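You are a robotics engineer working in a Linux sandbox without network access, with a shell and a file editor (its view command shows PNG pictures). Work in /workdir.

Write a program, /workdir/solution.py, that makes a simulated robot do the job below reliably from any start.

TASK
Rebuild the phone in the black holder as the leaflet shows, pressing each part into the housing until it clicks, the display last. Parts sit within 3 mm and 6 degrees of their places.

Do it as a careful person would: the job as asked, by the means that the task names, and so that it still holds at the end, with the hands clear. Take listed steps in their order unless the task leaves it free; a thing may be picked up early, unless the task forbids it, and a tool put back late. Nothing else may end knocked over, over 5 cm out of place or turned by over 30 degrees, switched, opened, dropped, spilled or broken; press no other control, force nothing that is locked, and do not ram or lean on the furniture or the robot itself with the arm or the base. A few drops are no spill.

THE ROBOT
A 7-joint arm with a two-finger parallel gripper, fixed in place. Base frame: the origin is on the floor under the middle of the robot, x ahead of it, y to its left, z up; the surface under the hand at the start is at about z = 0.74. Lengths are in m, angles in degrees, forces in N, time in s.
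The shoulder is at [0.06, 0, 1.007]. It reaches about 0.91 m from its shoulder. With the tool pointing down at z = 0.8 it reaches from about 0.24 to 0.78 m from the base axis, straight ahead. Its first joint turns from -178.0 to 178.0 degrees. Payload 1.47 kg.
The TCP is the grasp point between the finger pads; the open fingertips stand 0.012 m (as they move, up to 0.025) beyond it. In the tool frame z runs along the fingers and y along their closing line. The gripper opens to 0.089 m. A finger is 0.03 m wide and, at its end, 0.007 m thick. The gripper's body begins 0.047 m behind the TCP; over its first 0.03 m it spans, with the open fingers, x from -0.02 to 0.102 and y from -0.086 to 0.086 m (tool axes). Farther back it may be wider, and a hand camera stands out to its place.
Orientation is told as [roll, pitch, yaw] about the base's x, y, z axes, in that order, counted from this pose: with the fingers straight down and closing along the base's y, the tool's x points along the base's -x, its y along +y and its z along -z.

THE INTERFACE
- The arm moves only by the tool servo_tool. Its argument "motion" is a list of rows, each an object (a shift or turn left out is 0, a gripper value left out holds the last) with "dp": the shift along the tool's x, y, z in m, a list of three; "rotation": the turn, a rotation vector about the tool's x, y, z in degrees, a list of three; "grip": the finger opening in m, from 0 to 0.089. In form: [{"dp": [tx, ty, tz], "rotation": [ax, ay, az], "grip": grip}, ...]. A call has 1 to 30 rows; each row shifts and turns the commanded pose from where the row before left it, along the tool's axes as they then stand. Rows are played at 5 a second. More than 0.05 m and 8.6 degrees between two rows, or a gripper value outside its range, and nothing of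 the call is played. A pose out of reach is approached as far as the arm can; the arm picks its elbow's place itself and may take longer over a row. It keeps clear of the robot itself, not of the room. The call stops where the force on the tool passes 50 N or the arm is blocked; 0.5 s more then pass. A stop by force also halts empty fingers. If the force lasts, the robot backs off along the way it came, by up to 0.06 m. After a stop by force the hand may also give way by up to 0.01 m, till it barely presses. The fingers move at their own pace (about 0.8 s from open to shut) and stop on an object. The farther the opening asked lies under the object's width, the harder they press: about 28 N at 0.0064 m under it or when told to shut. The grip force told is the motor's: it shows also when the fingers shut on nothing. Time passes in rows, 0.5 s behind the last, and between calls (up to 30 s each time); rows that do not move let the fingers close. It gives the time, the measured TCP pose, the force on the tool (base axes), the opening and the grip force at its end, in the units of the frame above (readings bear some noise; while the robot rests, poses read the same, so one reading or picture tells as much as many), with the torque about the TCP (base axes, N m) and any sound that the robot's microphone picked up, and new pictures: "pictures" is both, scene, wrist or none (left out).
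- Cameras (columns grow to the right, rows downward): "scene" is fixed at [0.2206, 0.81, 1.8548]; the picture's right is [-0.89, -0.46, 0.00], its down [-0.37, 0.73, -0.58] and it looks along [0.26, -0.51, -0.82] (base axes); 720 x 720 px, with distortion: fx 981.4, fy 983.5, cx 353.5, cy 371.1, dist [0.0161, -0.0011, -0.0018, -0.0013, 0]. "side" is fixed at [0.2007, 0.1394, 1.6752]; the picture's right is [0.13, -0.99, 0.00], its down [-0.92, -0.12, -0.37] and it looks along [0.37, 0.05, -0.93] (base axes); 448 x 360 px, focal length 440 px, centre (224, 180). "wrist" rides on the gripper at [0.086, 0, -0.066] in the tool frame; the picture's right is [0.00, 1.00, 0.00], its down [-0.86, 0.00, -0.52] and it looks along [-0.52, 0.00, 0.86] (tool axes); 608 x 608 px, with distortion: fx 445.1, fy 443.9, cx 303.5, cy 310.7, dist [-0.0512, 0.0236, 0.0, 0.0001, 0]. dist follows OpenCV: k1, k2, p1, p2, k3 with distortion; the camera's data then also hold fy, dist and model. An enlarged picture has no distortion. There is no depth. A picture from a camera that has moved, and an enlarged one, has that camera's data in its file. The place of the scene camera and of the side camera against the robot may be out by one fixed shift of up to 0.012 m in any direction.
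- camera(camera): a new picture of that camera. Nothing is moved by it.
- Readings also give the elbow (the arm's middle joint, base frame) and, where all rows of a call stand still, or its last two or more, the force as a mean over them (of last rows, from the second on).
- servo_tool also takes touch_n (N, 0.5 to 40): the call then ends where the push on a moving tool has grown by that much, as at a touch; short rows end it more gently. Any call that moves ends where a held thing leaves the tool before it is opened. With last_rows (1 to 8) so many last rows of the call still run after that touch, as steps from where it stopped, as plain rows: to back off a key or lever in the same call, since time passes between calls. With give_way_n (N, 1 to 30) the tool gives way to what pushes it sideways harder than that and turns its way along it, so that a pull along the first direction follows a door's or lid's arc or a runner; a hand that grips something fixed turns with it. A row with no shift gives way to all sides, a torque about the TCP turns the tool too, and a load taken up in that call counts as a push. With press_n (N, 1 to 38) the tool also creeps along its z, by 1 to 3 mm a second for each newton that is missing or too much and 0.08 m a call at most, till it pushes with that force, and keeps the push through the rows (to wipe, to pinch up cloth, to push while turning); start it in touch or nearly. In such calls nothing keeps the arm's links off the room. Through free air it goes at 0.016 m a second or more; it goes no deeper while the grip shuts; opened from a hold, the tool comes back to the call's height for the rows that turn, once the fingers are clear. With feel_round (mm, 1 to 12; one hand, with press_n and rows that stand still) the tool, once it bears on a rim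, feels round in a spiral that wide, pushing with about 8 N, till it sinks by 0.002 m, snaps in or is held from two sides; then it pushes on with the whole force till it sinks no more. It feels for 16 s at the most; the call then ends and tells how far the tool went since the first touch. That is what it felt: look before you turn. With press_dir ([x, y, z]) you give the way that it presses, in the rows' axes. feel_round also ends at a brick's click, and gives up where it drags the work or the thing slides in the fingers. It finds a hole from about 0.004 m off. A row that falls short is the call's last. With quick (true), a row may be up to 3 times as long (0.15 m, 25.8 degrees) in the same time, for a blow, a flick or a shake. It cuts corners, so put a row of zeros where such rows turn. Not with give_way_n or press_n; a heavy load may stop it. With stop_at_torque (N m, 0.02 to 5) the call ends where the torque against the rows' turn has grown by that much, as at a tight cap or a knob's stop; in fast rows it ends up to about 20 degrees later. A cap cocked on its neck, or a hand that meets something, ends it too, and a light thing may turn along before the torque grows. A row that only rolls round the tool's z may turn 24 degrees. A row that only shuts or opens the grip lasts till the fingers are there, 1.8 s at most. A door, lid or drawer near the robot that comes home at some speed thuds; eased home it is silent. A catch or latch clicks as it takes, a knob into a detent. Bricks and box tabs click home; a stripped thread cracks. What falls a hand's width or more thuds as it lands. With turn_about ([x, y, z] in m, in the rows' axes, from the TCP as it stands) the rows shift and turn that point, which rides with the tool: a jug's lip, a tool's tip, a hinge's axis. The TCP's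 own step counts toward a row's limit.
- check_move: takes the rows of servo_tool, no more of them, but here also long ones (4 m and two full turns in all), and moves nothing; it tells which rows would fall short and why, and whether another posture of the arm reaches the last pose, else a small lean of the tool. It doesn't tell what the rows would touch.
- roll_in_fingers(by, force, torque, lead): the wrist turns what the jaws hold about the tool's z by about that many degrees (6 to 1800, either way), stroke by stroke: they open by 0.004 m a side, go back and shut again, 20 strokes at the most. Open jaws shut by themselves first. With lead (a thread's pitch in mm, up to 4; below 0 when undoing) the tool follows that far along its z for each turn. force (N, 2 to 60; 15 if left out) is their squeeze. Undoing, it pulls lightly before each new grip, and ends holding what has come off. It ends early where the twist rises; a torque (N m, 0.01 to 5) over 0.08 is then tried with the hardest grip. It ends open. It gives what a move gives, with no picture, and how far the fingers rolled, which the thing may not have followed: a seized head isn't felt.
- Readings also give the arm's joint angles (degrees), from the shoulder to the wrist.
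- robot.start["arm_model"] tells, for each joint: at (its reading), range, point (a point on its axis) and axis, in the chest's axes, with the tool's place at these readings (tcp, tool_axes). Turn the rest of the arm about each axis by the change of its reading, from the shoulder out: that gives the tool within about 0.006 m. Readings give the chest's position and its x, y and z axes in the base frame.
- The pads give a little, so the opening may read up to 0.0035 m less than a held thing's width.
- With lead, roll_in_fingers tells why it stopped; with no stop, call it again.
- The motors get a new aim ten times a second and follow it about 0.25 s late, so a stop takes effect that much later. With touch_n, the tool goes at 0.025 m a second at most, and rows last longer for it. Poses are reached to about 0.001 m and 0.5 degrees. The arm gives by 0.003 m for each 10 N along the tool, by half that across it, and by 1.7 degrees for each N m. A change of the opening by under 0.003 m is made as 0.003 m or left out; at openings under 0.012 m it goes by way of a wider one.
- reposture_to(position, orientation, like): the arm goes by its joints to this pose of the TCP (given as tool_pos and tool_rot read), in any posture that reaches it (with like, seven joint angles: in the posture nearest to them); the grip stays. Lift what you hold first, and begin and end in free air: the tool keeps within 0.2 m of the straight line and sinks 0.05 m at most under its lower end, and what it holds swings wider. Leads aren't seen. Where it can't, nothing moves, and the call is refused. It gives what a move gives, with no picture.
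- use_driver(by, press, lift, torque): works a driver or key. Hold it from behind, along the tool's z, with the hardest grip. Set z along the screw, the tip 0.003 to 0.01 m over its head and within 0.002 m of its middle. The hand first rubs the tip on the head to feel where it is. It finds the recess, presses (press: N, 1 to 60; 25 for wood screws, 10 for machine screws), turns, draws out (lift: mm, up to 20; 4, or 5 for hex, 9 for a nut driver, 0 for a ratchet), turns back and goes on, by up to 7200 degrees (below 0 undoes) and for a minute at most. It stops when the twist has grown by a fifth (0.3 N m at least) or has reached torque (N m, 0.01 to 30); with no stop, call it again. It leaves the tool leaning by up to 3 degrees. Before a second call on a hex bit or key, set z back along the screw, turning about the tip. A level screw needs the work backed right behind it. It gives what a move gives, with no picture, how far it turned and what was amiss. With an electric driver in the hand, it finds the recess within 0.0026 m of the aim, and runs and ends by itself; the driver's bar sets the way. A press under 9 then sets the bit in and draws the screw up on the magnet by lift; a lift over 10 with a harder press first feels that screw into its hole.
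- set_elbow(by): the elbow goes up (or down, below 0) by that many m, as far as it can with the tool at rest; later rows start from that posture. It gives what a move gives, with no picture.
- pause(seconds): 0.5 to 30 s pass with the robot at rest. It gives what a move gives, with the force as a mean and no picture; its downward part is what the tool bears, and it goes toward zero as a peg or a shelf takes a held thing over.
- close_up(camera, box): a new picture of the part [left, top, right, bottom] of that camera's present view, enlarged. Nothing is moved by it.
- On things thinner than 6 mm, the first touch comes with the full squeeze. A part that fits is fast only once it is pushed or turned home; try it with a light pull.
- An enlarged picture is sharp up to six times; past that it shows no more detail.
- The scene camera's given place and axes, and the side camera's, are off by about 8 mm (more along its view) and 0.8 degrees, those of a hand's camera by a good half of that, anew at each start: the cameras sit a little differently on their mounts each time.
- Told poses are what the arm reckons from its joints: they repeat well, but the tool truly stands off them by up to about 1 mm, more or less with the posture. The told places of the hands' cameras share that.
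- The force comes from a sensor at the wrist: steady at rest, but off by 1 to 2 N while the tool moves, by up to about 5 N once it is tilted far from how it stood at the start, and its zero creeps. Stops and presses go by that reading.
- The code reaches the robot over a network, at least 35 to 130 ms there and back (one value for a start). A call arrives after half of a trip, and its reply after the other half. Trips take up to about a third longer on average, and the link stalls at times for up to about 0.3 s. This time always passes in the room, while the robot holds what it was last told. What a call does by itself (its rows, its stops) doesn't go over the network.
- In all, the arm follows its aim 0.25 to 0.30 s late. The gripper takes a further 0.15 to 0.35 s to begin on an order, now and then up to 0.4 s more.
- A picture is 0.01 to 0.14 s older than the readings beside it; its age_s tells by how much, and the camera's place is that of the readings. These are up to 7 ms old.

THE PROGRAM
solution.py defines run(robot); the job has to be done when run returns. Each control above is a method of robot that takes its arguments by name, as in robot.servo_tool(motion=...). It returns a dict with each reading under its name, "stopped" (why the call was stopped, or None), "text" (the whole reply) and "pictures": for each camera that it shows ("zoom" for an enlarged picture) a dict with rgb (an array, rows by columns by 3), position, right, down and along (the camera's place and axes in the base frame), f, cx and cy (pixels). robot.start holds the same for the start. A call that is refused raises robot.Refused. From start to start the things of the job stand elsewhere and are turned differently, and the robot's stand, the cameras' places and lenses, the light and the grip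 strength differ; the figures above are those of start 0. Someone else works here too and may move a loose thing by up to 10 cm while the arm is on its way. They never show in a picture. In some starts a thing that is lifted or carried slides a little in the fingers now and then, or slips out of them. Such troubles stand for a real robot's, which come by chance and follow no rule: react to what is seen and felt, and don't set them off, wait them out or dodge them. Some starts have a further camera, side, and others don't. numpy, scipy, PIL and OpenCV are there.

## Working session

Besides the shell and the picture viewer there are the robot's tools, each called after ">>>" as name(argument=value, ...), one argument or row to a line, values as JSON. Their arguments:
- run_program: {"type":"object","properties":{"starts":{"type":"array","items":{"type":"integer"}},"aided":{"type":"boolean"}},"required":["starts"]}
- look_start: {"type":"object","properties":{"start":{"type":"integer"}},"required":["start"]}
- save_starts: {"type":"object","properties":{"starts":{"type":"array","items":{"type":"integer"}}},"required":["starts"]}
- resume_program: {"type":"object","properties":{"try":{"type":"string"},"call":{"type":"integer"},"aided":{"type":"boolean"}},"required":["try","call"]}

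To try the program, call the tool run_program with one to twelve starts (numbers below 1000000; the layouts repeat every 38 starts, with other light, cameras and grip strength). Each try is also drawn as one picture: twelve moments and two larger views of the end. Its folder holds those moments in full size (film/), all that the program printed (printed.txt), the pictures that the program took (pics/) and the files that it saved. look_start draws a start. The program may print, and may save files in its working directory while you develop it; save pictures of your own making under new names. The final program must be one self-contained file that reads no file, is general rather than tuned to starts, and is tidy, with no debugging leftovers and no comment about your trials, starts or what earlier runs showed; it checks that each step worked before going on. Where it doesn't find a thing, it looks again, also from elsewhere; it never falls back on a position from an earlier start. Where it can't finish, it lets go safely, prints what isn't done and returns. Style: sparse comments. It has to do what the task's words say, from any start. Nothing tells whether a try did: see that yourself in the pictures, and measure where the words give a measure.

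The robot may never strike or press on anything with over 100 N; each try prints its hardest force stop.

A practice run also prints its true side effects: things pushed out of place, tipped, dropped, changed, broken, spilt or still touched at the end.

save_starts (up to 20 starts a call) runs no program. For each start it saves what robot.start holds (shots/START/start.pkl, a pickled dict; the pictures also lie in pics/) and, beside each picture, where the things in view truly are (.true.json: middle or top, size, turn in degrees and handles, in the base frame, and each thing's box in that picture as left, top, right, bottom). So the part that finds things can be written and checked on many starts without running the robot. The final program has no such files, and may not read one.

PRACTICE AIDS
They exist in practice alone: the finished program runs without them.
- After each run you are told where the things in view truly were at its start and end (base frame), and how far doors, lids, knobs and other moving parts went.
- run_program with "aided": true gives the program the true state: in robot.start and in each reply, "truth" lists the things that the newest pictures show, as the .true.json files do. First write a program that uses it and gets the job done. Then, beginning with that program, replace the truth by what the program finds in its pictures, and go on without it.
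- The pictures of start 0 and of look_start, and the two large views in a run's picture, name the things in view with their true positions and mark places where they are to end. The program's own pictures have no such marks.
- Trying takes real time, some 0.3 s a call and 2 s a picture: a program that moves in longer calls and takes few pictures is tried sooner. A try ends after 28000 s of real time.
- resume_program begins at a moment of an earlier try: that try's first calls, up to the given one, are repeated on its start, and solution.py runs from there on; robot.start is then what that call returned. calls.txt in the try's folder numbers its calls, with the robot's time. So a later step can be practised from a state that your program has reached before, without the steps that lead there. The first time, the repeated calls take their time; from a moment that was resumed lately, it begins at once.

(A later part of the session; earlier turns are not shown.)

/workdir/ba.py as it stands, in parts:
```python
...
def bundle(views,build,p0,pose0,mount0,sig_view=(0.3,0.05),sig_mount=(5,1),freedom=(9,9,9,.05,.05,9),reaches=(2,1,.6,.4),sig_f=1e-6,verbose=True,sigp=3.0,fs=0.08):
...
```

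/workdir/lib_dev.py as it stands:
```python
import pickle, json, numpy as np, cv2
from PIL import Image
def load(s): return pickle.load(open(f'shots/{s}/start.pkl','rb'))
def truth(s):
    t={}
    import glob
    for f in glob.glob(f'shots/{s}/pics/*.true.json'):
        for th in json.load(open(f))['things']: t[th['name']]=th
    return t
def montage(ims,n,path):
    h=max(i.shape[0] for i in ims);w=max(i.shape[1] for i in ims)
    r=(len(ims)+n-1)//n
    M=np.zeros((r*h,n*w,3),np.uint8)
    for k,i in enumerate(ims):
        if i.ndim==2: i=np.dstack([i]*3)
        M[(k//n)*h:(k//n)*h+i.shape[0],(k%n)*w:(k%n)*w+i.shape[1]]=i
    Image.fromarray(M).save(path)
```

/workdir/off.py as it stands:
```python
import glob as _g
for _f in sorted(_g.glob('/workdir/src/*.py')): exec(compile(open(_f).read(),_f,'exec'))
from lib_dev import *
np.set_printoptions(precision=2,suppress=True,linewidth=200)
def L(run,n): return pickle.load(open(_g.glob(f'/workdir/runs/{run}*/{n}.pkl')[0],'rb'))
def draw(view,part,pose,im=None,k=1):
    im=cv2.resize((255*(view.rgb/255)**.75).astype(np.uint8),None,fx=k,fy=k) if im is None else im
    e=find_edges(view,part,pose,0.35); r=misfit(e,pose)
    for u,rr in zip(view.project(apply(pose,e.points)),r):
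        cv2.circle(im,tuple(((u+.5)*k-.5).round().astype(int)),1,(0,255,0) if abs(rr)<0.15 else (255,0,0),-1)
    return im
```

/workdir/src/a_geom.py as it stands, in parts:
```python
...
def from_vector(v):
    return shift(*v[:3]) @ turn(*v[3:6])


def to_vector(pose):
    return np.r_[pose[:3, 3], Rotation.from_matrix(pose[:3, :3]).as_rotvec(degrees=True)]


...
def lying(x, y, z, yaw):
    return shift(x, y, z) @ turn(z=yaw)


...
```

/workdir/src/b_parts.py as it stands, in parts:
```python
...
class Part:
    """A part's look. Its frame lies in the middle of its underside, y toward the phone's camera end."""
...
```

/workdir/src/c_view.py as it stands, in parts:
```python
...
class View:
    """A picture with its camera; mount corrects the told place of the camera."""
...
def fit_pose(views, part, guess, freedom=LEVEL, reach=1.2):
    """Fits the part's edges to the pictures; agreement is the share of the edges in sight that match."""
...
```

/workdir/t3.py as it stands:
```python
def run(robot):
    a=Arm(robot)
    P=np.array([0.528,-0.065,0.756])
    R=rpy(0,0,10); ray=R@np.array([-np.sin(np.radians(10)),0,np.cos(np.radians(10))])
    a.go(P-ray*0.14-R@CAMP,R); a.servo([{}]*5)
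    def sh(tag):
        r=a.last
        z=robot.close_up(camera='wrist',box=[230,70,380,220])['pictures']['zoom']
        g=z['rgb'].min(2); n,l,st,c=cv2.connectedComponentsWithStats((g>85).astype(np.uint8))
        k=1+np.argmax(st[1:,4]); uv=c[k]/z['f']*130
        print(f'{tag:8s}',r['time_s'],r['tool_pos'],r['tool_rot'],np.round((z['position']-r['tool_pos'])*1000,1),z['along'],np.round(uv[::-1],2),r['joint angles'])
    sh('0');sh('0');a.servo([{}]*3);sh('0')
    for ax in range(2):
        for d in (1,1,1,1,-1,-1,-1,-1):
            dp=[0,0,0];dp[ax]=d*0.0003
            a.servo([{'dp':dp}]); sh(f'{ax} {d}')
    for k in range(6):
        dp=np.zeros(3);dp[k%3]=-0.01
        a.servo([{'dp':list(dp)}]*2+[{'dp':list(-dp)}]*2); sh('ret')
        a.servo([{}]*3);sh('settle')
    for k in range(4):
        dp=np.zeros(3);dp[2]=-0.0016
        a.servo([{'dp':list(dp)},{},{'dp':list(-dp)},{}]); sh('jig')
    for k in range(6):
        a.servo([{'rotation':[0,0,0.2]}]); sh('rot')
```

View /workdir/m.png

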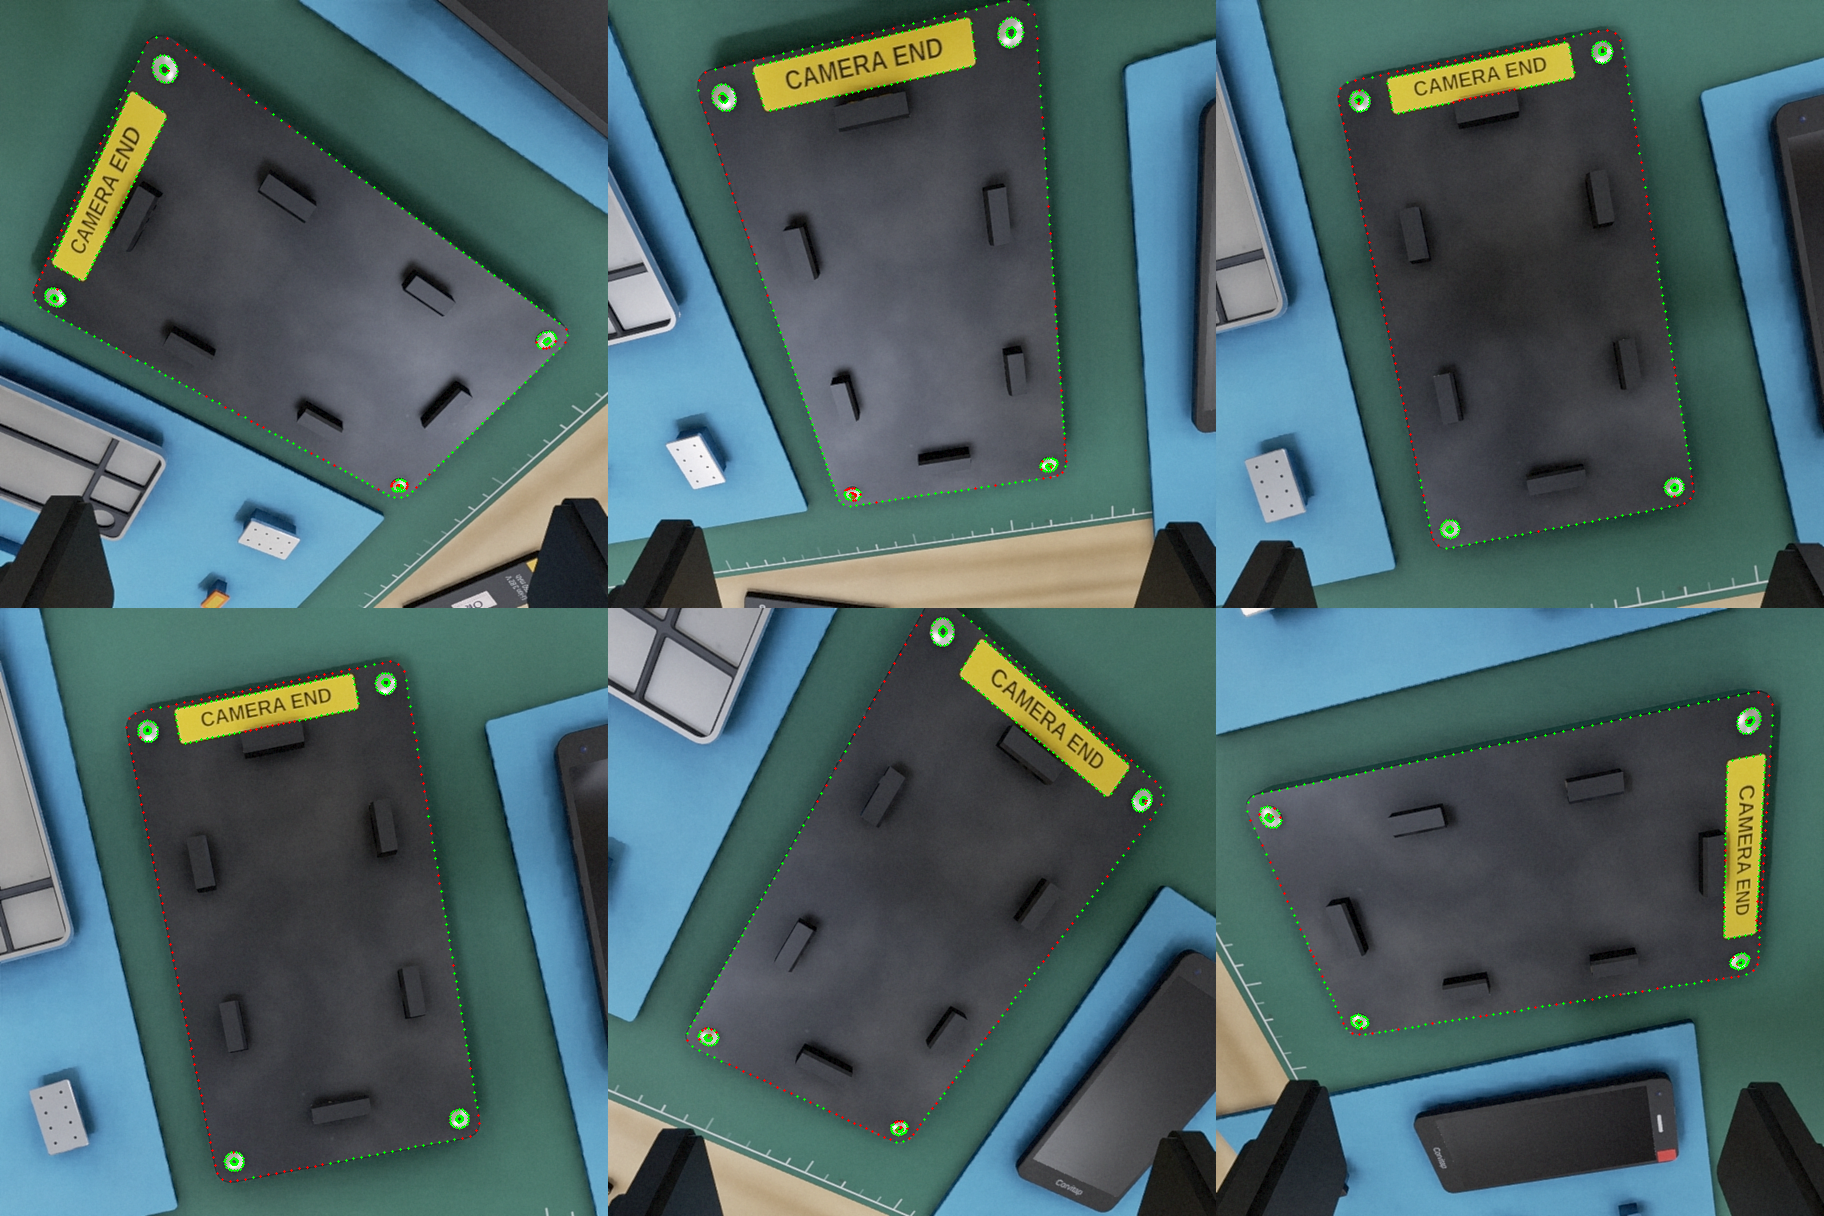

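```bash
cd /workdir && cat > fit2.py <<'EOF'
from ba import *
M=from_vector([-3.5,-1.45,-6.5,-.78,.38,-.34])
V=[View(L('008',f'holder{k}'),M) for k in range(11)]
def build(w,h,r,lw,lh,sd,sz,hd,hz,bz,tz):
    p=Part("holder", (w, h, tz+.4, r), "black", [
    ("gold", 0, 80, lw, lh, 0.6, 12),
    *[("silver", x, y, sd, sd, sd/2, sz) for x in (-44, 44) for y in (-80, 80)],
    *[("black", x, y, hd, hd, hd/2, hz) for x in (-44, 44) for y in (-80, 80)]], use_outline=True)
    p.edges[p.edges[:,9]<0,4]=bz
    return p
p,pose,M,poses=bundle(V,build,dict(w=103.2,h=175.1,r=6,lw=66.2,lh=12.2,sd=7.2,sz=13,hd=2.4,hz=14,bz=11,tz=12),lying(609,-108.4,742.5,-89.6),M,reaches=(2,1,.7,.7),fs=.12,sig_f=1e-5)
names=[f'housing{k}' for k in range(4)]+[f'housing{k}_{j}' for k in range(3) for j in range(2)]
V=[View(L('008',n),M) for n in names]
P0={}
for n,m in zip('bat brd sel ear cam mot chg spk'.split(),HOUSING.marks):
    P0.update({n+'x':m.x,n+'y':m.y,n+'w':m.w,n+'h':m.h})
P0.update(rim=3,ow=59.4,oh=127.4,orr=7,iw=57,ih=125,ir=6,wz=5.4,ld=8.8,lz=1.1)
def build(**k):
    marks=[("silver",0,0,k['ow'],k['oh'],k['orr'],k['wz']),("black",0,0,k['iw'],k['ih'],k['ir'],k['wz'])]
    for n in 'bat brd sel ear cam mot chg spk'.split():
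        marks.append(("silver",k[n+'x'],k[n+'y'],k[n+'w'],k[n+('h' if n!='mot' else 'w')],0.6 if n!='mot' else k['motw']/2,1,k['rim']))
    marks.append(("black",k['camx'],k['camy'],k['ld'],k['ld'],k['ld']/2,k['lz']))
    return Part("housing",(70,140,5.4,7),"black",marks)
p,pose,M,poses=bundle(V,build,P0,lying(684,10,752,-87),M,reaches=(3,2,1,.7,.5,.4),fs=.08,sig_mount=(.01,.01),sig_view=(.5,.1))
print({k:round(float(v),2) for k,v in p.items()})
montage([draw(v,build(**p),q) for v,q in list(zip(V,poses))[4:10]],3,'m.png')
EOF
time python fit2.py
```

```text
{'w': '103.29±0.05', 'h': '175.16±0.05', 'r': '5.81±0.15', 'lw': '66.23±0.05', 'lh': '12.21±0.02', 'sd': '7.19±0.02', 'sz': '13.12±0.04', 'hd': '2.39±0.02', 'hz': '13.98±0.04', 'bz': '11.63±0.32', 'tz': '12.06±0.06'}
pose [ 609.25 -108.22  743.09    0.01    0.09  -89.97] mount [-3.45 -1.29 -7.15 -0.77  0.34 -0.28] ± [0.23 0.28 0.42 0.03 0.07 0.13] f% -0.0
0 [-0.06  0.13  0.14 -0.02  0.01 -0.01] 420 0.073
1 [ 0.02 -0.03  0.03  0.    0.01  0.  ] 422 0.066
2 [ 0.14  0.01  0.03 -0.01 -0.   -0.  ] 422 0.08
3 [-0.06 -0.12  0.24  0.    0.01 -0.  ] 422 0.059
4 [-0.12  0.13  0.11 -0.01 -0.01  0.02] 421 0.074
5 [-0.01  0.14 -0.29  0.01  0.01  0.01] 422 0.07
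6 [ 0.25 -0.09 -0.42 -0.01 -0.    0.01] 422 0.071
7 [ 0.01 -0.07  0.05 -0.01  0.    0.01] 418 0.063
8 [-0.12  0.18 -0.11 -0.    0.02 -0.01] 422 0.066
9 [ 0.02 -0.1   0.21 -0.01  0.01 -0.01] 422 0.064
10 [-0.08 -0.17  0.   -0.    0.    0.  ] 422 0.068
{'batx': '-11.28±0.03', 'baty': '2.50±0.02', 'batw': '32.67±0.08', 'bath': '82.63±0.19', 'brdx': '17.69±0.04', 'brdy': '2.49±0.02', 'brdw': '19.65±0.05', 'brdh': '82.64±0.20', 'selx': '-20.47±0.05', 'sely': '54.98±0.13', 'selw': '10.66±0.05', 'selh': '10.65±0.05', 'earx': '-0.99±0.03', 'eary': '54.97±0.13', 'earw': '20.66±0.07', 'earh': '10.67±0.04', 'camx': '19.49±0.05', 'camy': '53.47±0.13', 'camw': '14.64±0.06', 'camh': '14.68±0.05', 'motx': '-20.97±0.05', 'moty': '-51.47±0.12', 'motw': '11.56±0.04', 'moth': '11.80±3.00', 'chgx': '-3.99±0.02', 'chgy': '-51.47±0.12', 'chgw': '16.70±0.05', 'chgh': '18.69±0.06', 'spkx': '16.98±0.05', 'spky': '-51.48±0.12', 'spkw': '20.65±0.06', 'spkh': '18.69±0.06', 'rim': '2.89±0.04', 'ow': '60.05±0.14', 'oh': '128.05±0.30', 'orr': '6.12±0.06', 'iw': '56.61±0.13', 'ih': '124.57±0.29', 'ir': '4.42±0.08', 'wz': '4.95±0.03', 'ld': '8.89±0.04', 'lz': '0.95±0.05'}
pose [682.93  11.57 753.71   0.02   0.07 -86.75] mount [-3.45 -1.29 -7.15 -0.77  0.34 -0.28] ± [0.01 0.01 0.01 0.01 0.01 0.01] f% -0.0
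0 [-0.03  0.22  0.09 -0.02  0.01 -0.01] 772 0.036
1 [ 0.08 -0.15 -0.17 -0.02  0.01  0.01] 742 0.041
2 [-0.06 -0.05  0.04 -0.02  0.02  0.01] 772 0.044
3 [ 0.05  0.15 -0.04 -0.03  0.09 -0.02] 719 0.036
4 [-0.06  0.21  0.13  0.    0.01  0.  ] 333 0.015
5 [-0.07  0.19  0.09 -0.    0.01 -0.01] 359 0.022
6 [ 0.03 -0.18 -0.17 -0.    0.03  0.02] 305 0.016
7 [ 0.12 -0.22 -0.11 -0.01  0.04 -0.  ] 334 0.02
8 [-0.04 -0.06  0.07 -0.    0.02  0.01] 348 0.021
9 [-0.03 -0.11  0.06 -0.    0.01  0.  ] 346 0.023
{'batx': -11.28, 'baty': 2.5, 'batw': 32.67, 'bath': 82.63, 'brdx': 17.69, 'brdy': 2.49, 'brdw': 19.65, 'brdh': 82.64, 'selx': -20.47, 'sely': 54.98, 'selw': 10.66, 'selh': 10.65, 'earx': -0.99, 'eary': 54.97, 'earw': 20.66, 'earh': 10.67, 'camx': 19.49, 'camy': 53.47, 'camw': 14.64, 'camh': 14.68, 'motx': -20.97, 'moty': -51.47, 'motw': 11.56, 'moth': 11.8, 'chgx': -3.99, 'chgy': -51.47, 'chgw': 16.7, 'chgh': 18.69, 'spkx': 16.98, 'spky': -51.48, 'spkw': 20.65, 'spkh': 18.69, 'rim': 2.89, 'ow': 60.05, 'oh': 128.05, 'orr': 6.12, 'iw': 56.61, 'ih': 124.57, 'ir': 4.42, 'wz': 4.95, 'ld': 8.89, 'lz': 0.95}
real	0m15.394s
user	0m17.525s
sys	0m0.194s
```

View /workdir/m.png

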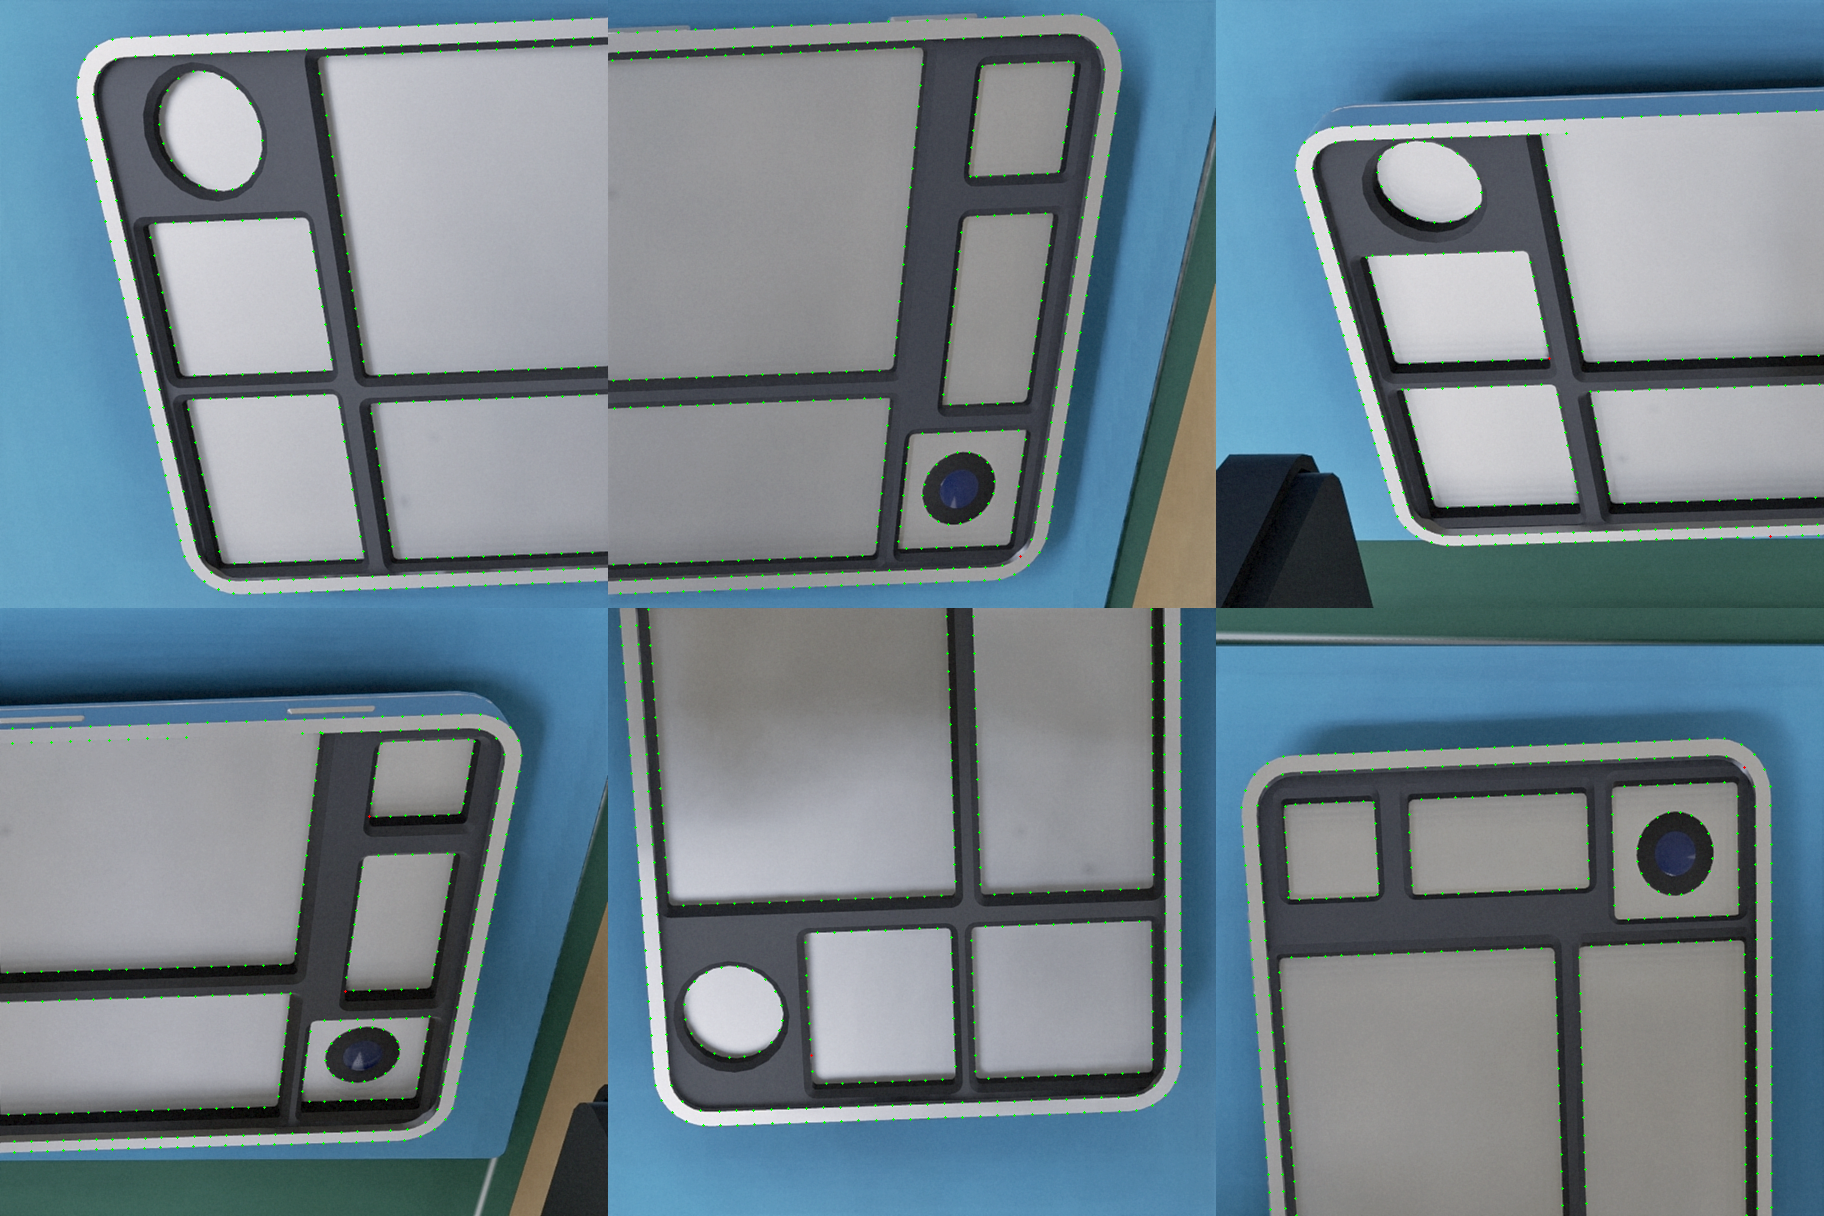

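```bash
cd /workdir && ls runs/004_start19/*.pkl | xargs -n1 basename | tr '\n' ' '; python -c "
from off import *
ns=['selfie_camera','earpiece','main_camera','vibration_motor','charging_module','loudspeaker','display_link','shield_can','motor_bracket','link_cover']
ims=[cv2.resize(L('004',n+k)['rgb'],(400,400),interpolation=cv2.INTER_AREA) for h in (ns[:5],ns[5:]) for k in '01' for n in h]
montage([(255*(i/255)**.75).astype(np.uint8) for i in ims],5,'m.png')
t=truth(19)
for k,v in t.items(): print(k,{a:b for a,b in v.items() if a not in('box','name')})
" | cut -c1-200 | head -24
```

```text
charging_module0.pkl charging_module1.pkl display_link0.pkl display_link1.pkl display_panel0.pkl display_panel1.pkl earpiece0.pkl earpiece1.pkl flat_battery0.pkl flat_battery1.pkl link_cover0.pkl link_cover1.pkl loudspeaker0.pkl loudspeaker1.pkl main_board0.pkl main_board1.pkl main_camera0.pkl main_camera1.pkl motor_bracket0.pkl motor_bracket1.pkl phone_housing0.pkl phone_housing1.pkl selfie_camera0.pkl selfie_camera1.pkl shield_can0.pkl shield_can1.pkl vibration_motor0.pkl vibration_motor1.pkl phone housing {'centre': [0.684, 0.01, 0.755], 'size': [0.06, 0.128, 0.005], 'yaw': -87.0, 'tilt': 0, 'foot_top_z': [0.752, 0.757]}
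main board {'centre': [0.686, 0.165, 0.754], 'size': [0.019, 0.082, 0.005], 'yaw': -87.0, 'tilt': 0, 'foot_top_z': [0.752, 0.757]}
flat battery {'centre': [0.433, -0.02, 0.742], 'size': [0.032, 0.082, 0.005], 'yaw': -21.0, 'tilt': 0, 'foot_top_z': [0.74, 0.745]}
main camera {'centre': [0.634, -0.323, 0.754], 'size': [0.014, 0.014, 0.005], 'yaw': -80.0, 'tilt': 0, 'foot_top_z': [0.752, 0.757]}
earpiece {'centre': [0.564, -0.328, 0.754], 'size': [0.02, 0.01, 0.005], 'yaw': -90.0, 'tilt': 0, 'foot_top_z': [0.752, 0.757]}
selfie camera {'centre': [0.638, -0.378, 0.754], 'size': [0.01, 0.01, 0.005], 'yaw': -91.0, 'tilt': 0, 'foot_top_z': [0.752, 0.757]}
loudspeaker {'centre': [0.474, -0.255, 0.754], 'size': [0.02, 0.018, 0.005], 'yaw': -81.0, 'tilt': 0, 'foot_top_z': [0.752, 0.757]}
charging module {'centre': [0.479, -0.324, 0.754], 'size': [0.016, 0.018, 0.004], 'yaw': -92.0, 'tilt': 0, 'foot_top_z': [0.752, 0.756]}
vibration motor {'centre': [0.568, -0.383, 0.754], 'size': [0.011, 0.011, 0.004], 'yaw': -86.0, 'tilt': 0, 'foot_top_z': [0.752, 0.756]}
shield can {'centre': [0.559, -0.003, 0.753], 'size': [0.016, 0.026, 0.003], 'yaw': -85.0, 'tilt': 0, 'foot_top_z': [0.752, 0.755]}
display link {'centre': [0.558, 0.052, 0.753], 'size': [0.015, 0.009, 0.002], 'yaw': -94.0, 'tilt': 0, 'foot_top_z': [0.752, 0.754]}
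link cover {'centre': [0.557, 0.107, 0.752], 'size': [0.017, 0.023, 0.001], 'yaw': -86.0, 'tilt': 0, 'foot_top_z': [0.752, 0.753]}
motor bracket {'centre': [0.555, 0.167, 0.752], 'size': [0.032, 0.012, 0.001], 'yaw': -93.0, 'tilt': 0, 'foot_top_z': [0.752, 0.753]}
display panel {'centre': [0.598, -0.244, 0.752], 'size': [0.06, 0.128, 0.005], 'yaw': -88.0, 'tilt': 0, 'foot_top_z': [0.75, 0.754]}
small parts board {'centre': [0.558, -0.309, 0.746], 'size': [0.22, 0.25, 0.012], 'yaw': -86.0, 'tilt': 0, 'foot_top_z': [0.74, 0.752]}
```

View /workdir/m.png

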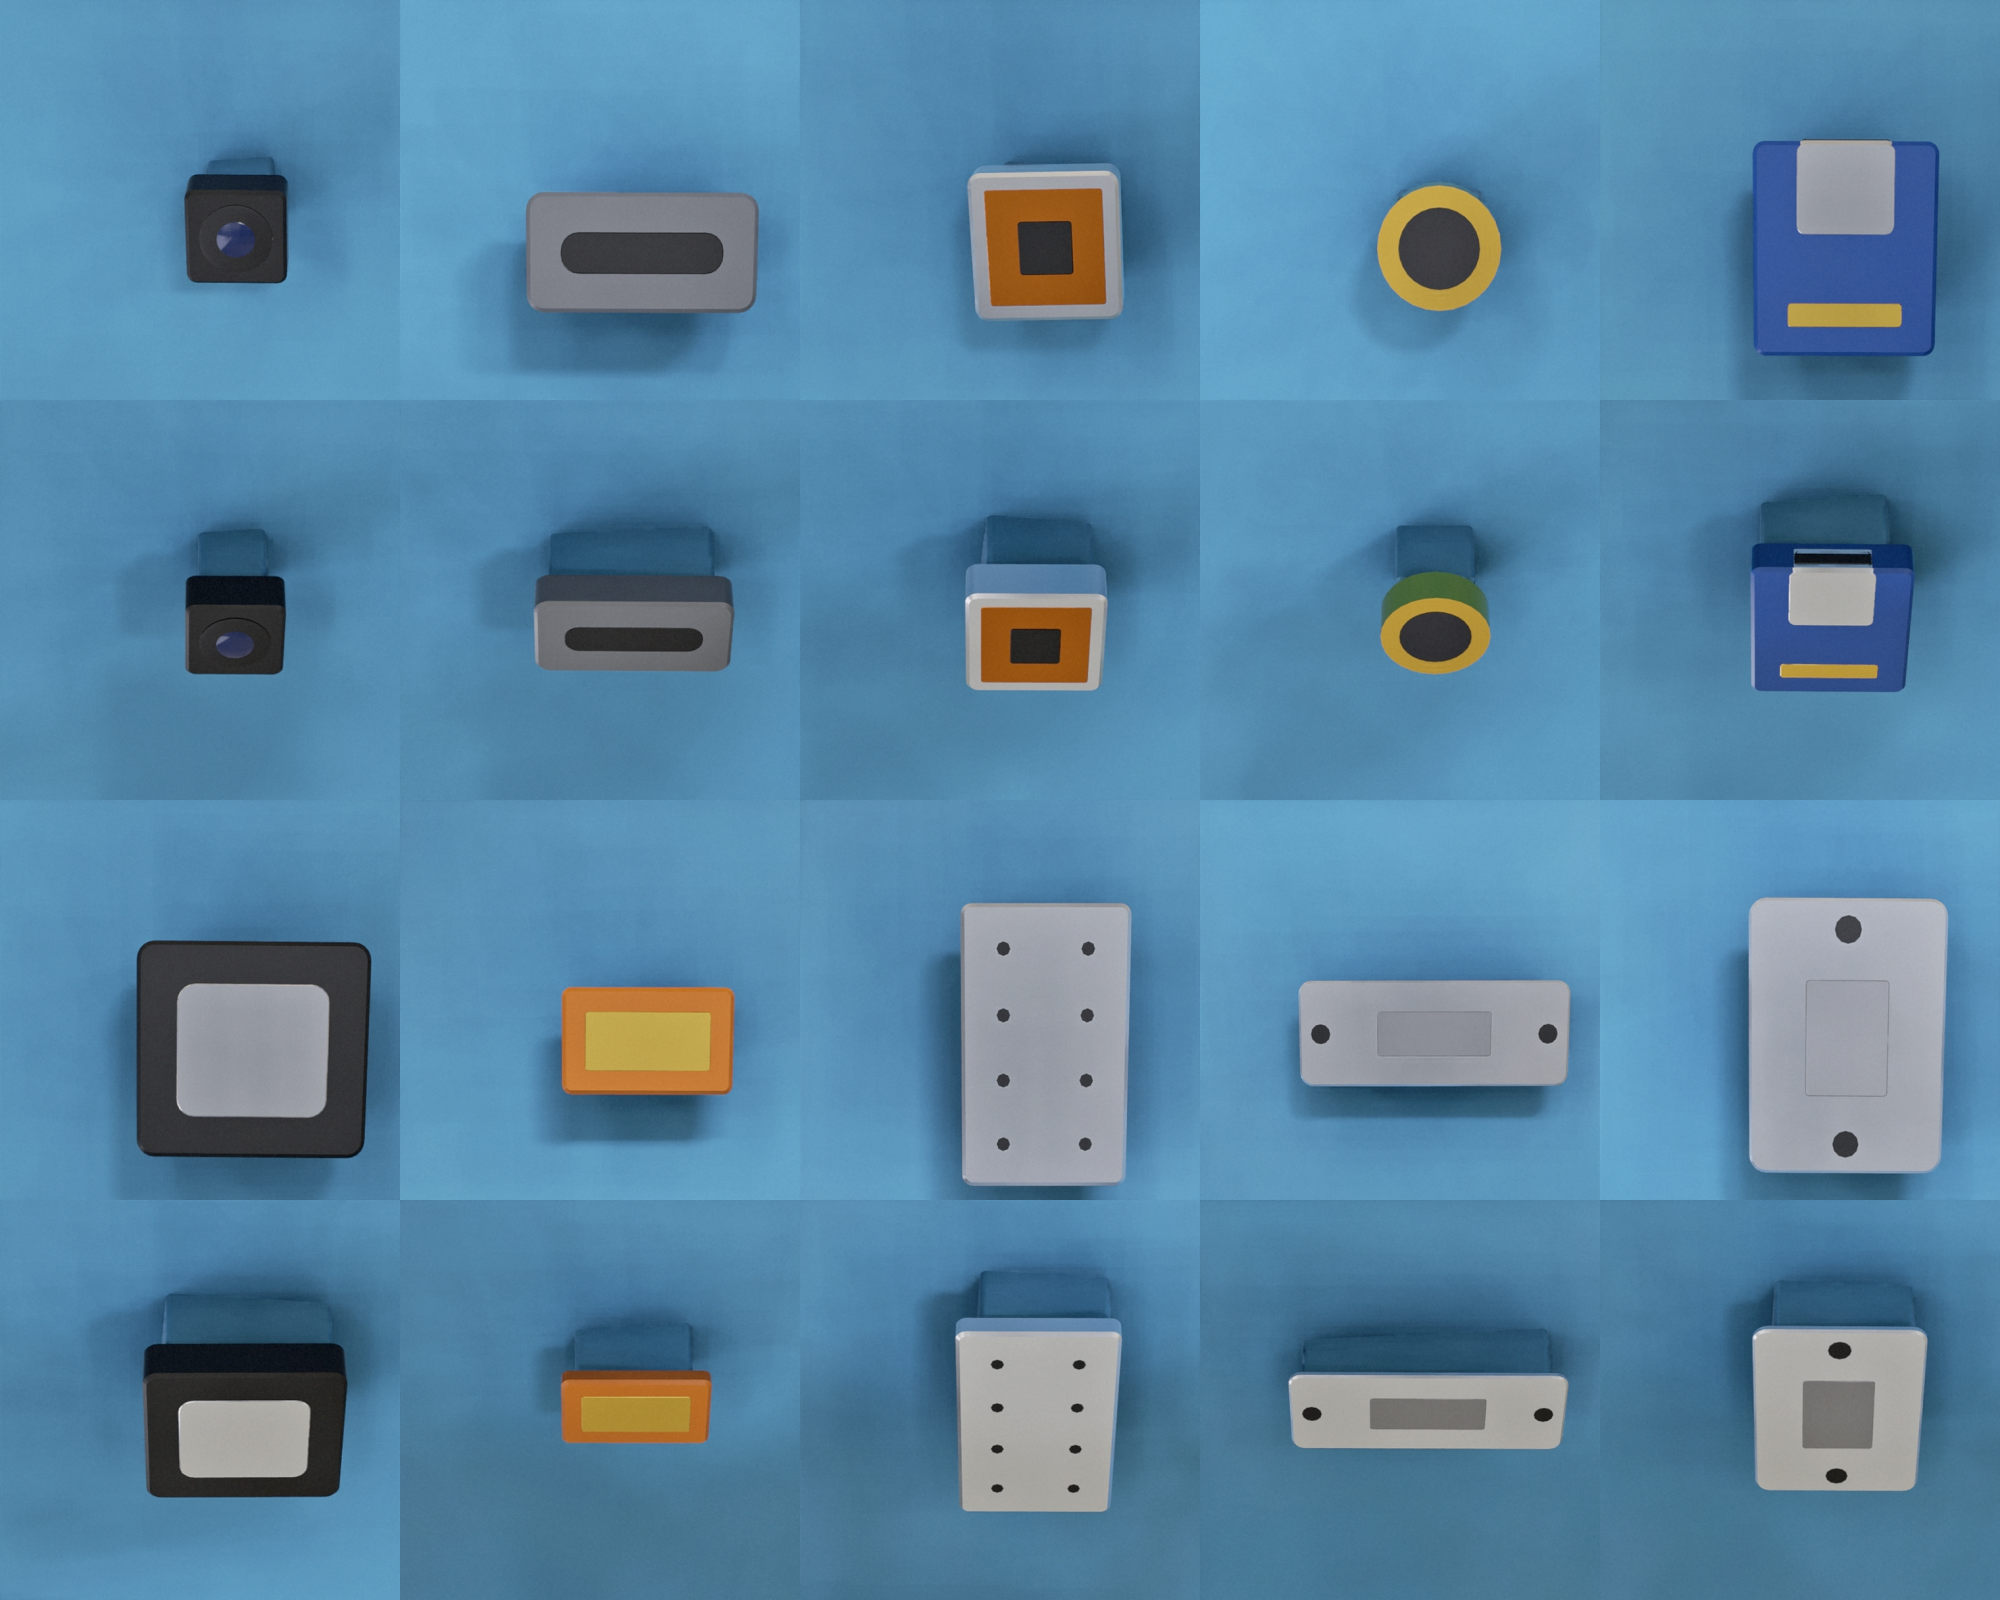

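```bash
cd /workdir && cat > fit3.py <<'EOF'
from ba import *
M=from_vector([-3.45,-1.29,-7.15,-.77,.34,-.28])
t=truth(19); ims=[]
for part,n in [(SELFIE,'selfie camera'),(EARPIECE,'earpiece'),(CAMERA,'main camera'),(MOTOR,'vibration motor'),(CHARGER,'charging module'),(SPEAKER,'loudspeaker'),(LINK,'display link'),(SHIELD,'shield can'),(BRACKET,'motor bracket'),(COVER,'link cover'),(BOARD,'main board'),(BATTERY,'flat battery'),(DISPLAY,'display panel')]:
    V=[View(L('004',n.replace(' ','_')+k),M) for k in '01']
    if part is BOARD: V+=[View(L('008','main'+k),M) for k in '01']
    if part is DISPLAY: V+=[View(L('008','display'+k),M) for k in '01']
    g=lying(t[n]['centre'][0]*1e3-1,t[n]['centre'][1]*1e3+1.5,t[n]['foot_top_z'][0]*1e3+1,t[n]['yaw'])
    g=fit_pose(V,part,g,RAISED,3).pose
    P0=dict(w=part.w,h=part.h,bz=0.3)
    for i,m in enumerate(part.marks):
        P0.update({f'w{i}':m.w,f'h{i}':m.h})
        if m.x: P0[f'x{i}']=m.x
        if m.y: P0[f'y{i}']=m.y
        if part.big: P0[f'z{i}']=m.z
    def build(**k):
        ms=[(m.colour,k.get(f'x{i}',0),k.get(f'y{i}',0),k[f'w{i}'],k[f'h{i}'],m.r if m.r<min(m.w,m.h)/2-.1 else min(k[f'w{i}'],k[f'h{i}'])/2,k.get(f'z{i}',m.z)) for i,m in enumerate(part.marks)]
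        p=Part(n,(k['w'],k['h'],part.thick,part.r if part is not MOTOR else min(k['w'],k['h'])/2),part.colour,ms,part.period,True)
        p.edges[p.edges[:,9]<0,4]=k['bz']; return p
    p,pose,_,poses=bundle(V,build,P0,g,M,reaches=(2,1.2,.7,.5,.3),fs=.05,sig_mount=(.01,.01),sig_view=(.2,.05),verbose=False,sigp=1.5)
    print(n,to_vector(pose),'top',round(pose[2,3]+part.thick,2),' '.join(f'{k}={v:.2f}' for k,v in p.items()))
    ims+= [cv2.resize(draw(v,build(**p),q),(400,400),interpolation=cv2.INTER_AREA) for v,q in list(zip(V,poses))[1:2 if not part.big else 3]]
montage(ims,5,'m.png')
EOF
time python fit3.py
```

```text
selfie camera [ 637.16 -376.65  754.45   -0.      0.    -90.95] top 759.05 w=9.95 h=9.92 bz=-0.05 w0=3.75 h0=3.79
earpiece [ 563.98 -326.82  753.02    0.     -0.    -89.93] top 757.62 w=20.07 h=10.08 bz=0.51 w0=14.16 h0=3.48
main camera [ 633.66 -321.88  753.63   -0.     -0.    -79.96] top 758.43 w=14.06 h=12.37 bz=-0.55 w0=10.96 h0=10.97 w1=5.04 h1=5.05
vibration motor [ 568.29 -381.88  753.49    0.     -0.    -86.57] top 757.69 w=10.97 h=10.67 bz=-0.18 w0=7.17 h0=6.69
charging module [ 478.56 -322.94  752.98    0.      0.    -91.88] top 757.18 w=16.06 h=18.08 bz=0.53 w0=10.01 h0=2.00 y0=5.49 w1=8.45 h1=7.63 y1=-5.15
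loudspeaker [ 473.59 -253.22  753.4     0.      0.    -80.89] top 758.0 w=20.04 h=18.05 bz=0.01 w0=13.07 h0=11.06
display link [556.9   53.4  751.99   0.     0.   -93.78] top 754.19 w=15.12 h=9.13 bz=0.54 w0=10.95 h0=4.91
shield can [558.24  -1.55 752.87  -0.     0.01 -84.77] top 755.47 w=16.12 h=26.13 bz=0.36 w0=1.21 h0=1.22 x0=-4.00 y0=-9.01 w1=1.21 h1=1.22 x1=-4.00 y1=-3.00 w2=1.21 h2=1.23 x2=-4.00 y2=3.01 w3=1.21 h3=1.23 x3=-4.00 y3=9.02 w4=1.20 h4=1.22 x4=4.01 y4=-9.02 w5=1.20 h5=1.22 x5=4.01 y5=-3.01 w6=1.21 h6=1.23 x6=4.01 y6=3.00 w7=1.20 h7=1.24 x7=4.01 y7=9.01
motor bracket [554.29 168.09 751.49   0.01   0.01 -92.85] top 752.69 w=32.29 h=12.18 bz=1.05 w0=2.22 h0=2.24 x0=-13.57 w1=2.23 h1=2.25 x1=13.58
link cover [555.58 108.52 751.97  -0.     0.   -85.79] top 753.17 w=17.18 h=23.21 bz=1.05 w0=2.25 h0=2.28 y0=-9.04 w1=2.25 h1=2.27 y1=9.03
main board [684.39 165.95 752.68  -0.02   0.03 -86.81] top 755.08 w=19.10 h=82.27 bz=-0.01 w0=13.05 h0=11.03 y0=-33.08 z0=2.69 w1=11.01 h1=7.06 y1=-14.03 z1=2.51 w2=11.03 h2=11.01 y2=-3.03 z2=2.36 w3=9.04 h3=6.05 y3=11.56 z3=2.52 w4=12.01 h4=5.02 y4=28.07 z4=2.35 w5=9.91 h5=1.47 y5=28.10 z5=2.26 w6=5.09 h6=3.88 y6=19.74 z6=3.91 w7=5.10 h7=4.03 y7=36.28 z7=3.86
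flat battery [431.98 -19.84 740.98   0.     0.   -21.59] top 745.58 w=31.90 h=81.66 bz=0.27 w0=29.99 h0=8.07 y0=-35.88 z0=4.44 w1=13.13 h1=21.09 y1=5.02 z1=4.48
display panel [ 597.59 -242.    750.45   -0.03    0.02  -87.86] top 755.05 w=60.00 h=128.00 bz=0.30 w0=8.00 h0=9.00 x0=25.00 y0=58.00 z0=4.70 w1=12.00 h1=1.80 y1=56.50 z1=4.70
real	0m8.606s
user	0m11.236s
sys	0m0.135s
```

View /workdir/m.png

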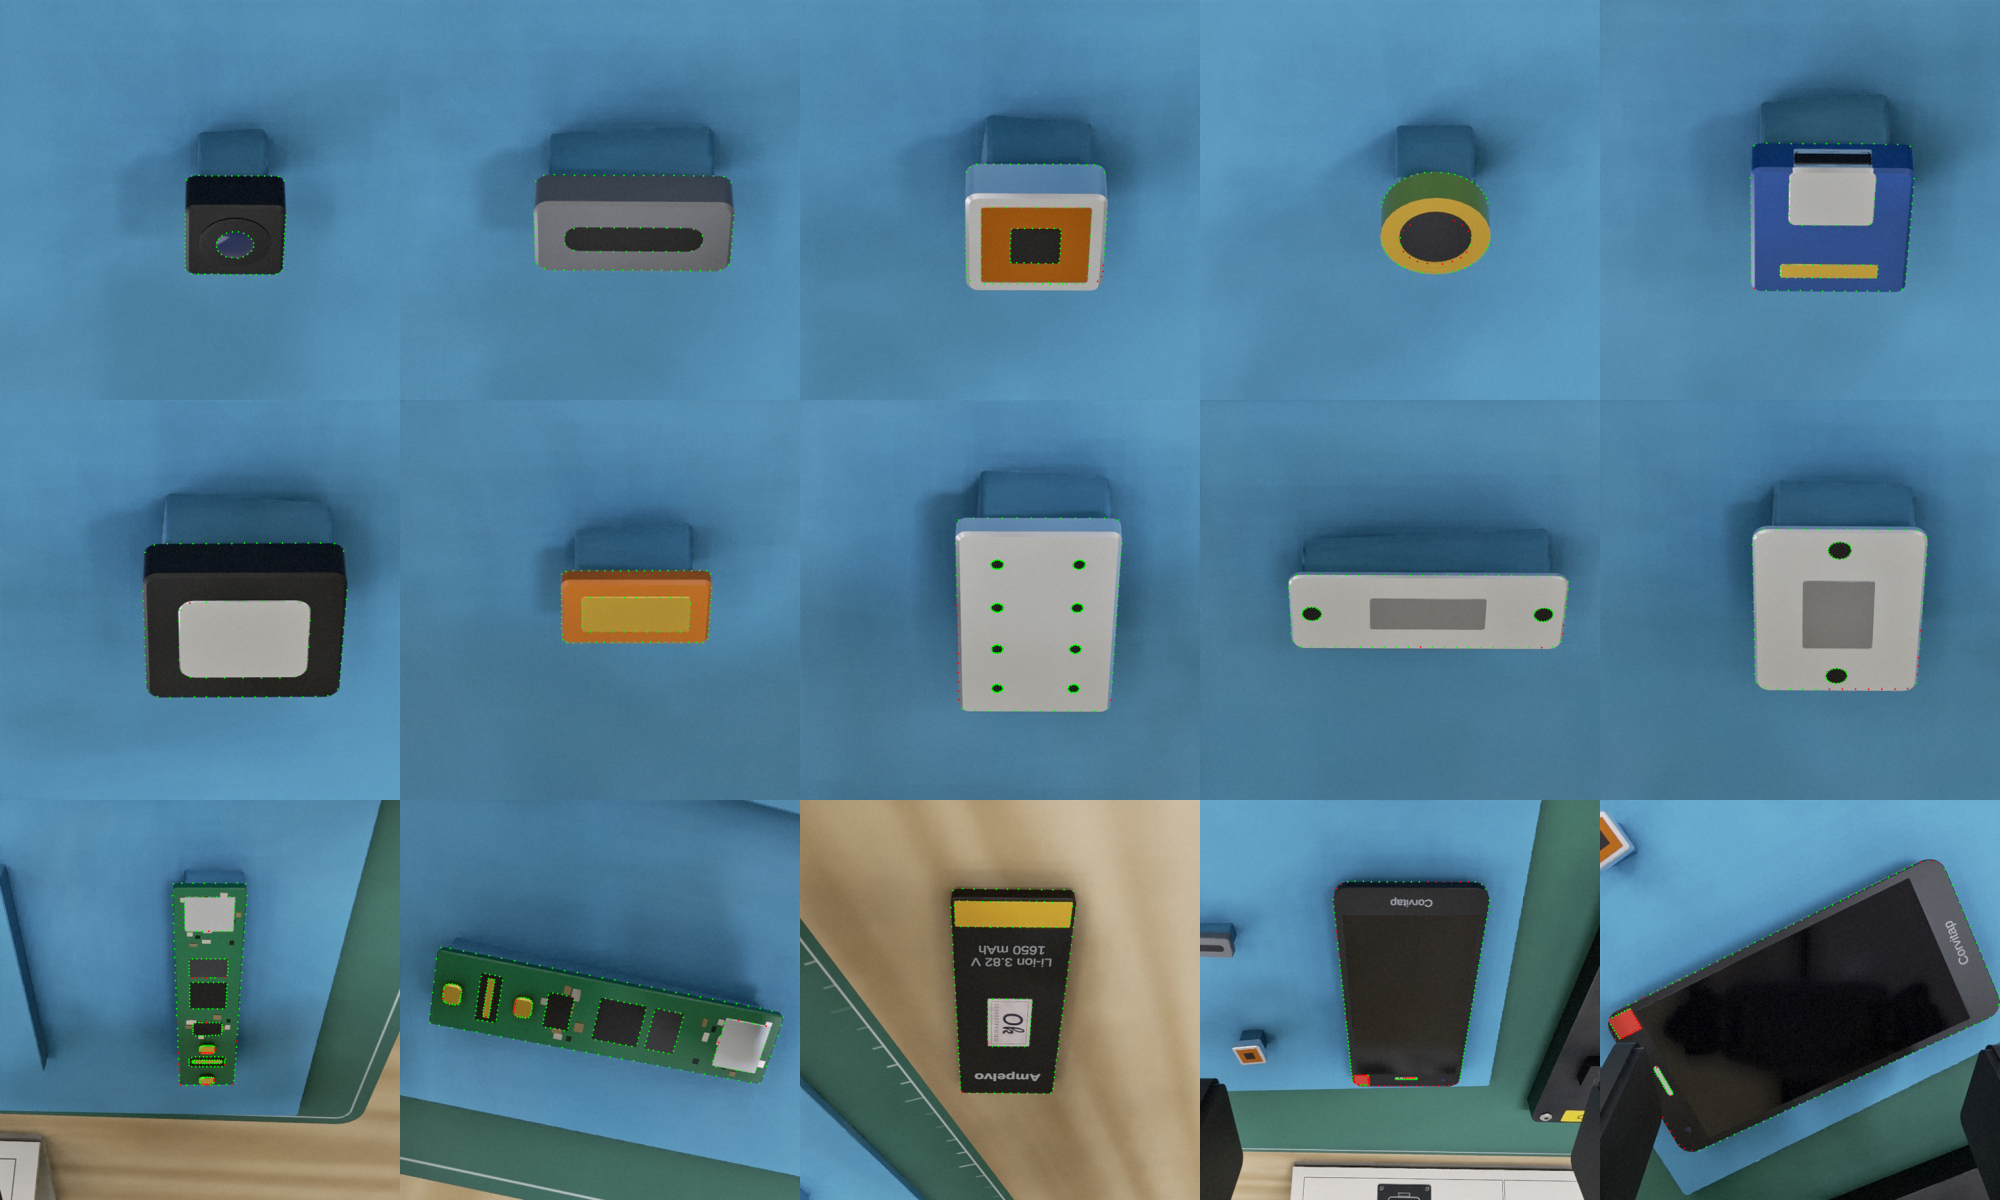

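```bash
cd /workdir && python -c "
from off import *
ims=[L('005','fing%d'%n)['rgb'] for n in [89,60,32,20,10,0]]
montage([(255*(i/255)**.55).astype(np.uint8) for i in ims],3,'m.png')
print({k:v for k,v in L('005','fing20').items() if k!='rgb'})
"; cat t3.py | tail -22
```

```text
{'position': array([ 0.36, -0.16,  0.83]), 'right': array([-0.18,  0.98, -0.  ]), 'down': array([0.84, 0.15, 0.52]), 'along': array([ 0.51,  0.09, -0.85]), 'f': 1178.4, 'cx': 305.3, 'cy': 28.5, 'age_s': 0.021, 'tool_pos': [0.45, -0.1496, 0.7645], 'tool_rot': [-0.2, -0.2, 10.1], 'joints': [-126.8, -43.4, 107.4, 135.2, 61.0, 48.4, 106.5], 'grip': 0.02}
    R=rpy(0,0,10); ray=R@np.array([-np.sin(np.radians(10)),0,np.cos(np.radians(10))])
    a.go(P-ray*0.14-R@CAMP,R); a.servo([{}]*5)
    def sh(tag):
        r=a.last
        z=robot.close_up(camera='wrist',box=[230,70,380,220])['pictures']['zoom']
        g=z['rgb'].min(2); n,l,st,c=cv2.connectedComponentsWithStats((g>85).astype(np.uint8))
        k=1+np.argmax(st[1:,4]); uv=c[k]/z['f']*130
        print(f'{tag:8s}',r['time_s'],r['tool_pos'],r['tool_rot'],np.round((z['position']-r['tool_pos'])*1000,1),z['along'],np.round(uv[::-1],2),r['joint angles'])
    sh('0');sh('0');a.servo([{}]*3);sh('0')
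    for ax in range(2):
        for d in (1,1,1,1,-1,-1,-1,-1):
            dp=[0,0,0];dp[ax]=d*0.0003
            a.servo([{'dp':dp}]); sh(f'{ax} {d}')
    for k in range(6):
        dp=np.zeros(3);dp[k%3]=-0.01
        a.servo([{'dp':list(dp)}]*2+[{'dp':list(-dp)}]*2); sh('ret')
        a.servo([{}]*3);sh('settle')
    for k in range(4):
        dp=np.zeros(3);dp[2]=-0.0016
        a.servo([{'dp':list(dp)},{},{'dp':list(-dp)},{}]); sh('jig')
    for k in range(6):
        a.servo([{'rotation':[0,0,0.2]}]); sh('rot')
```

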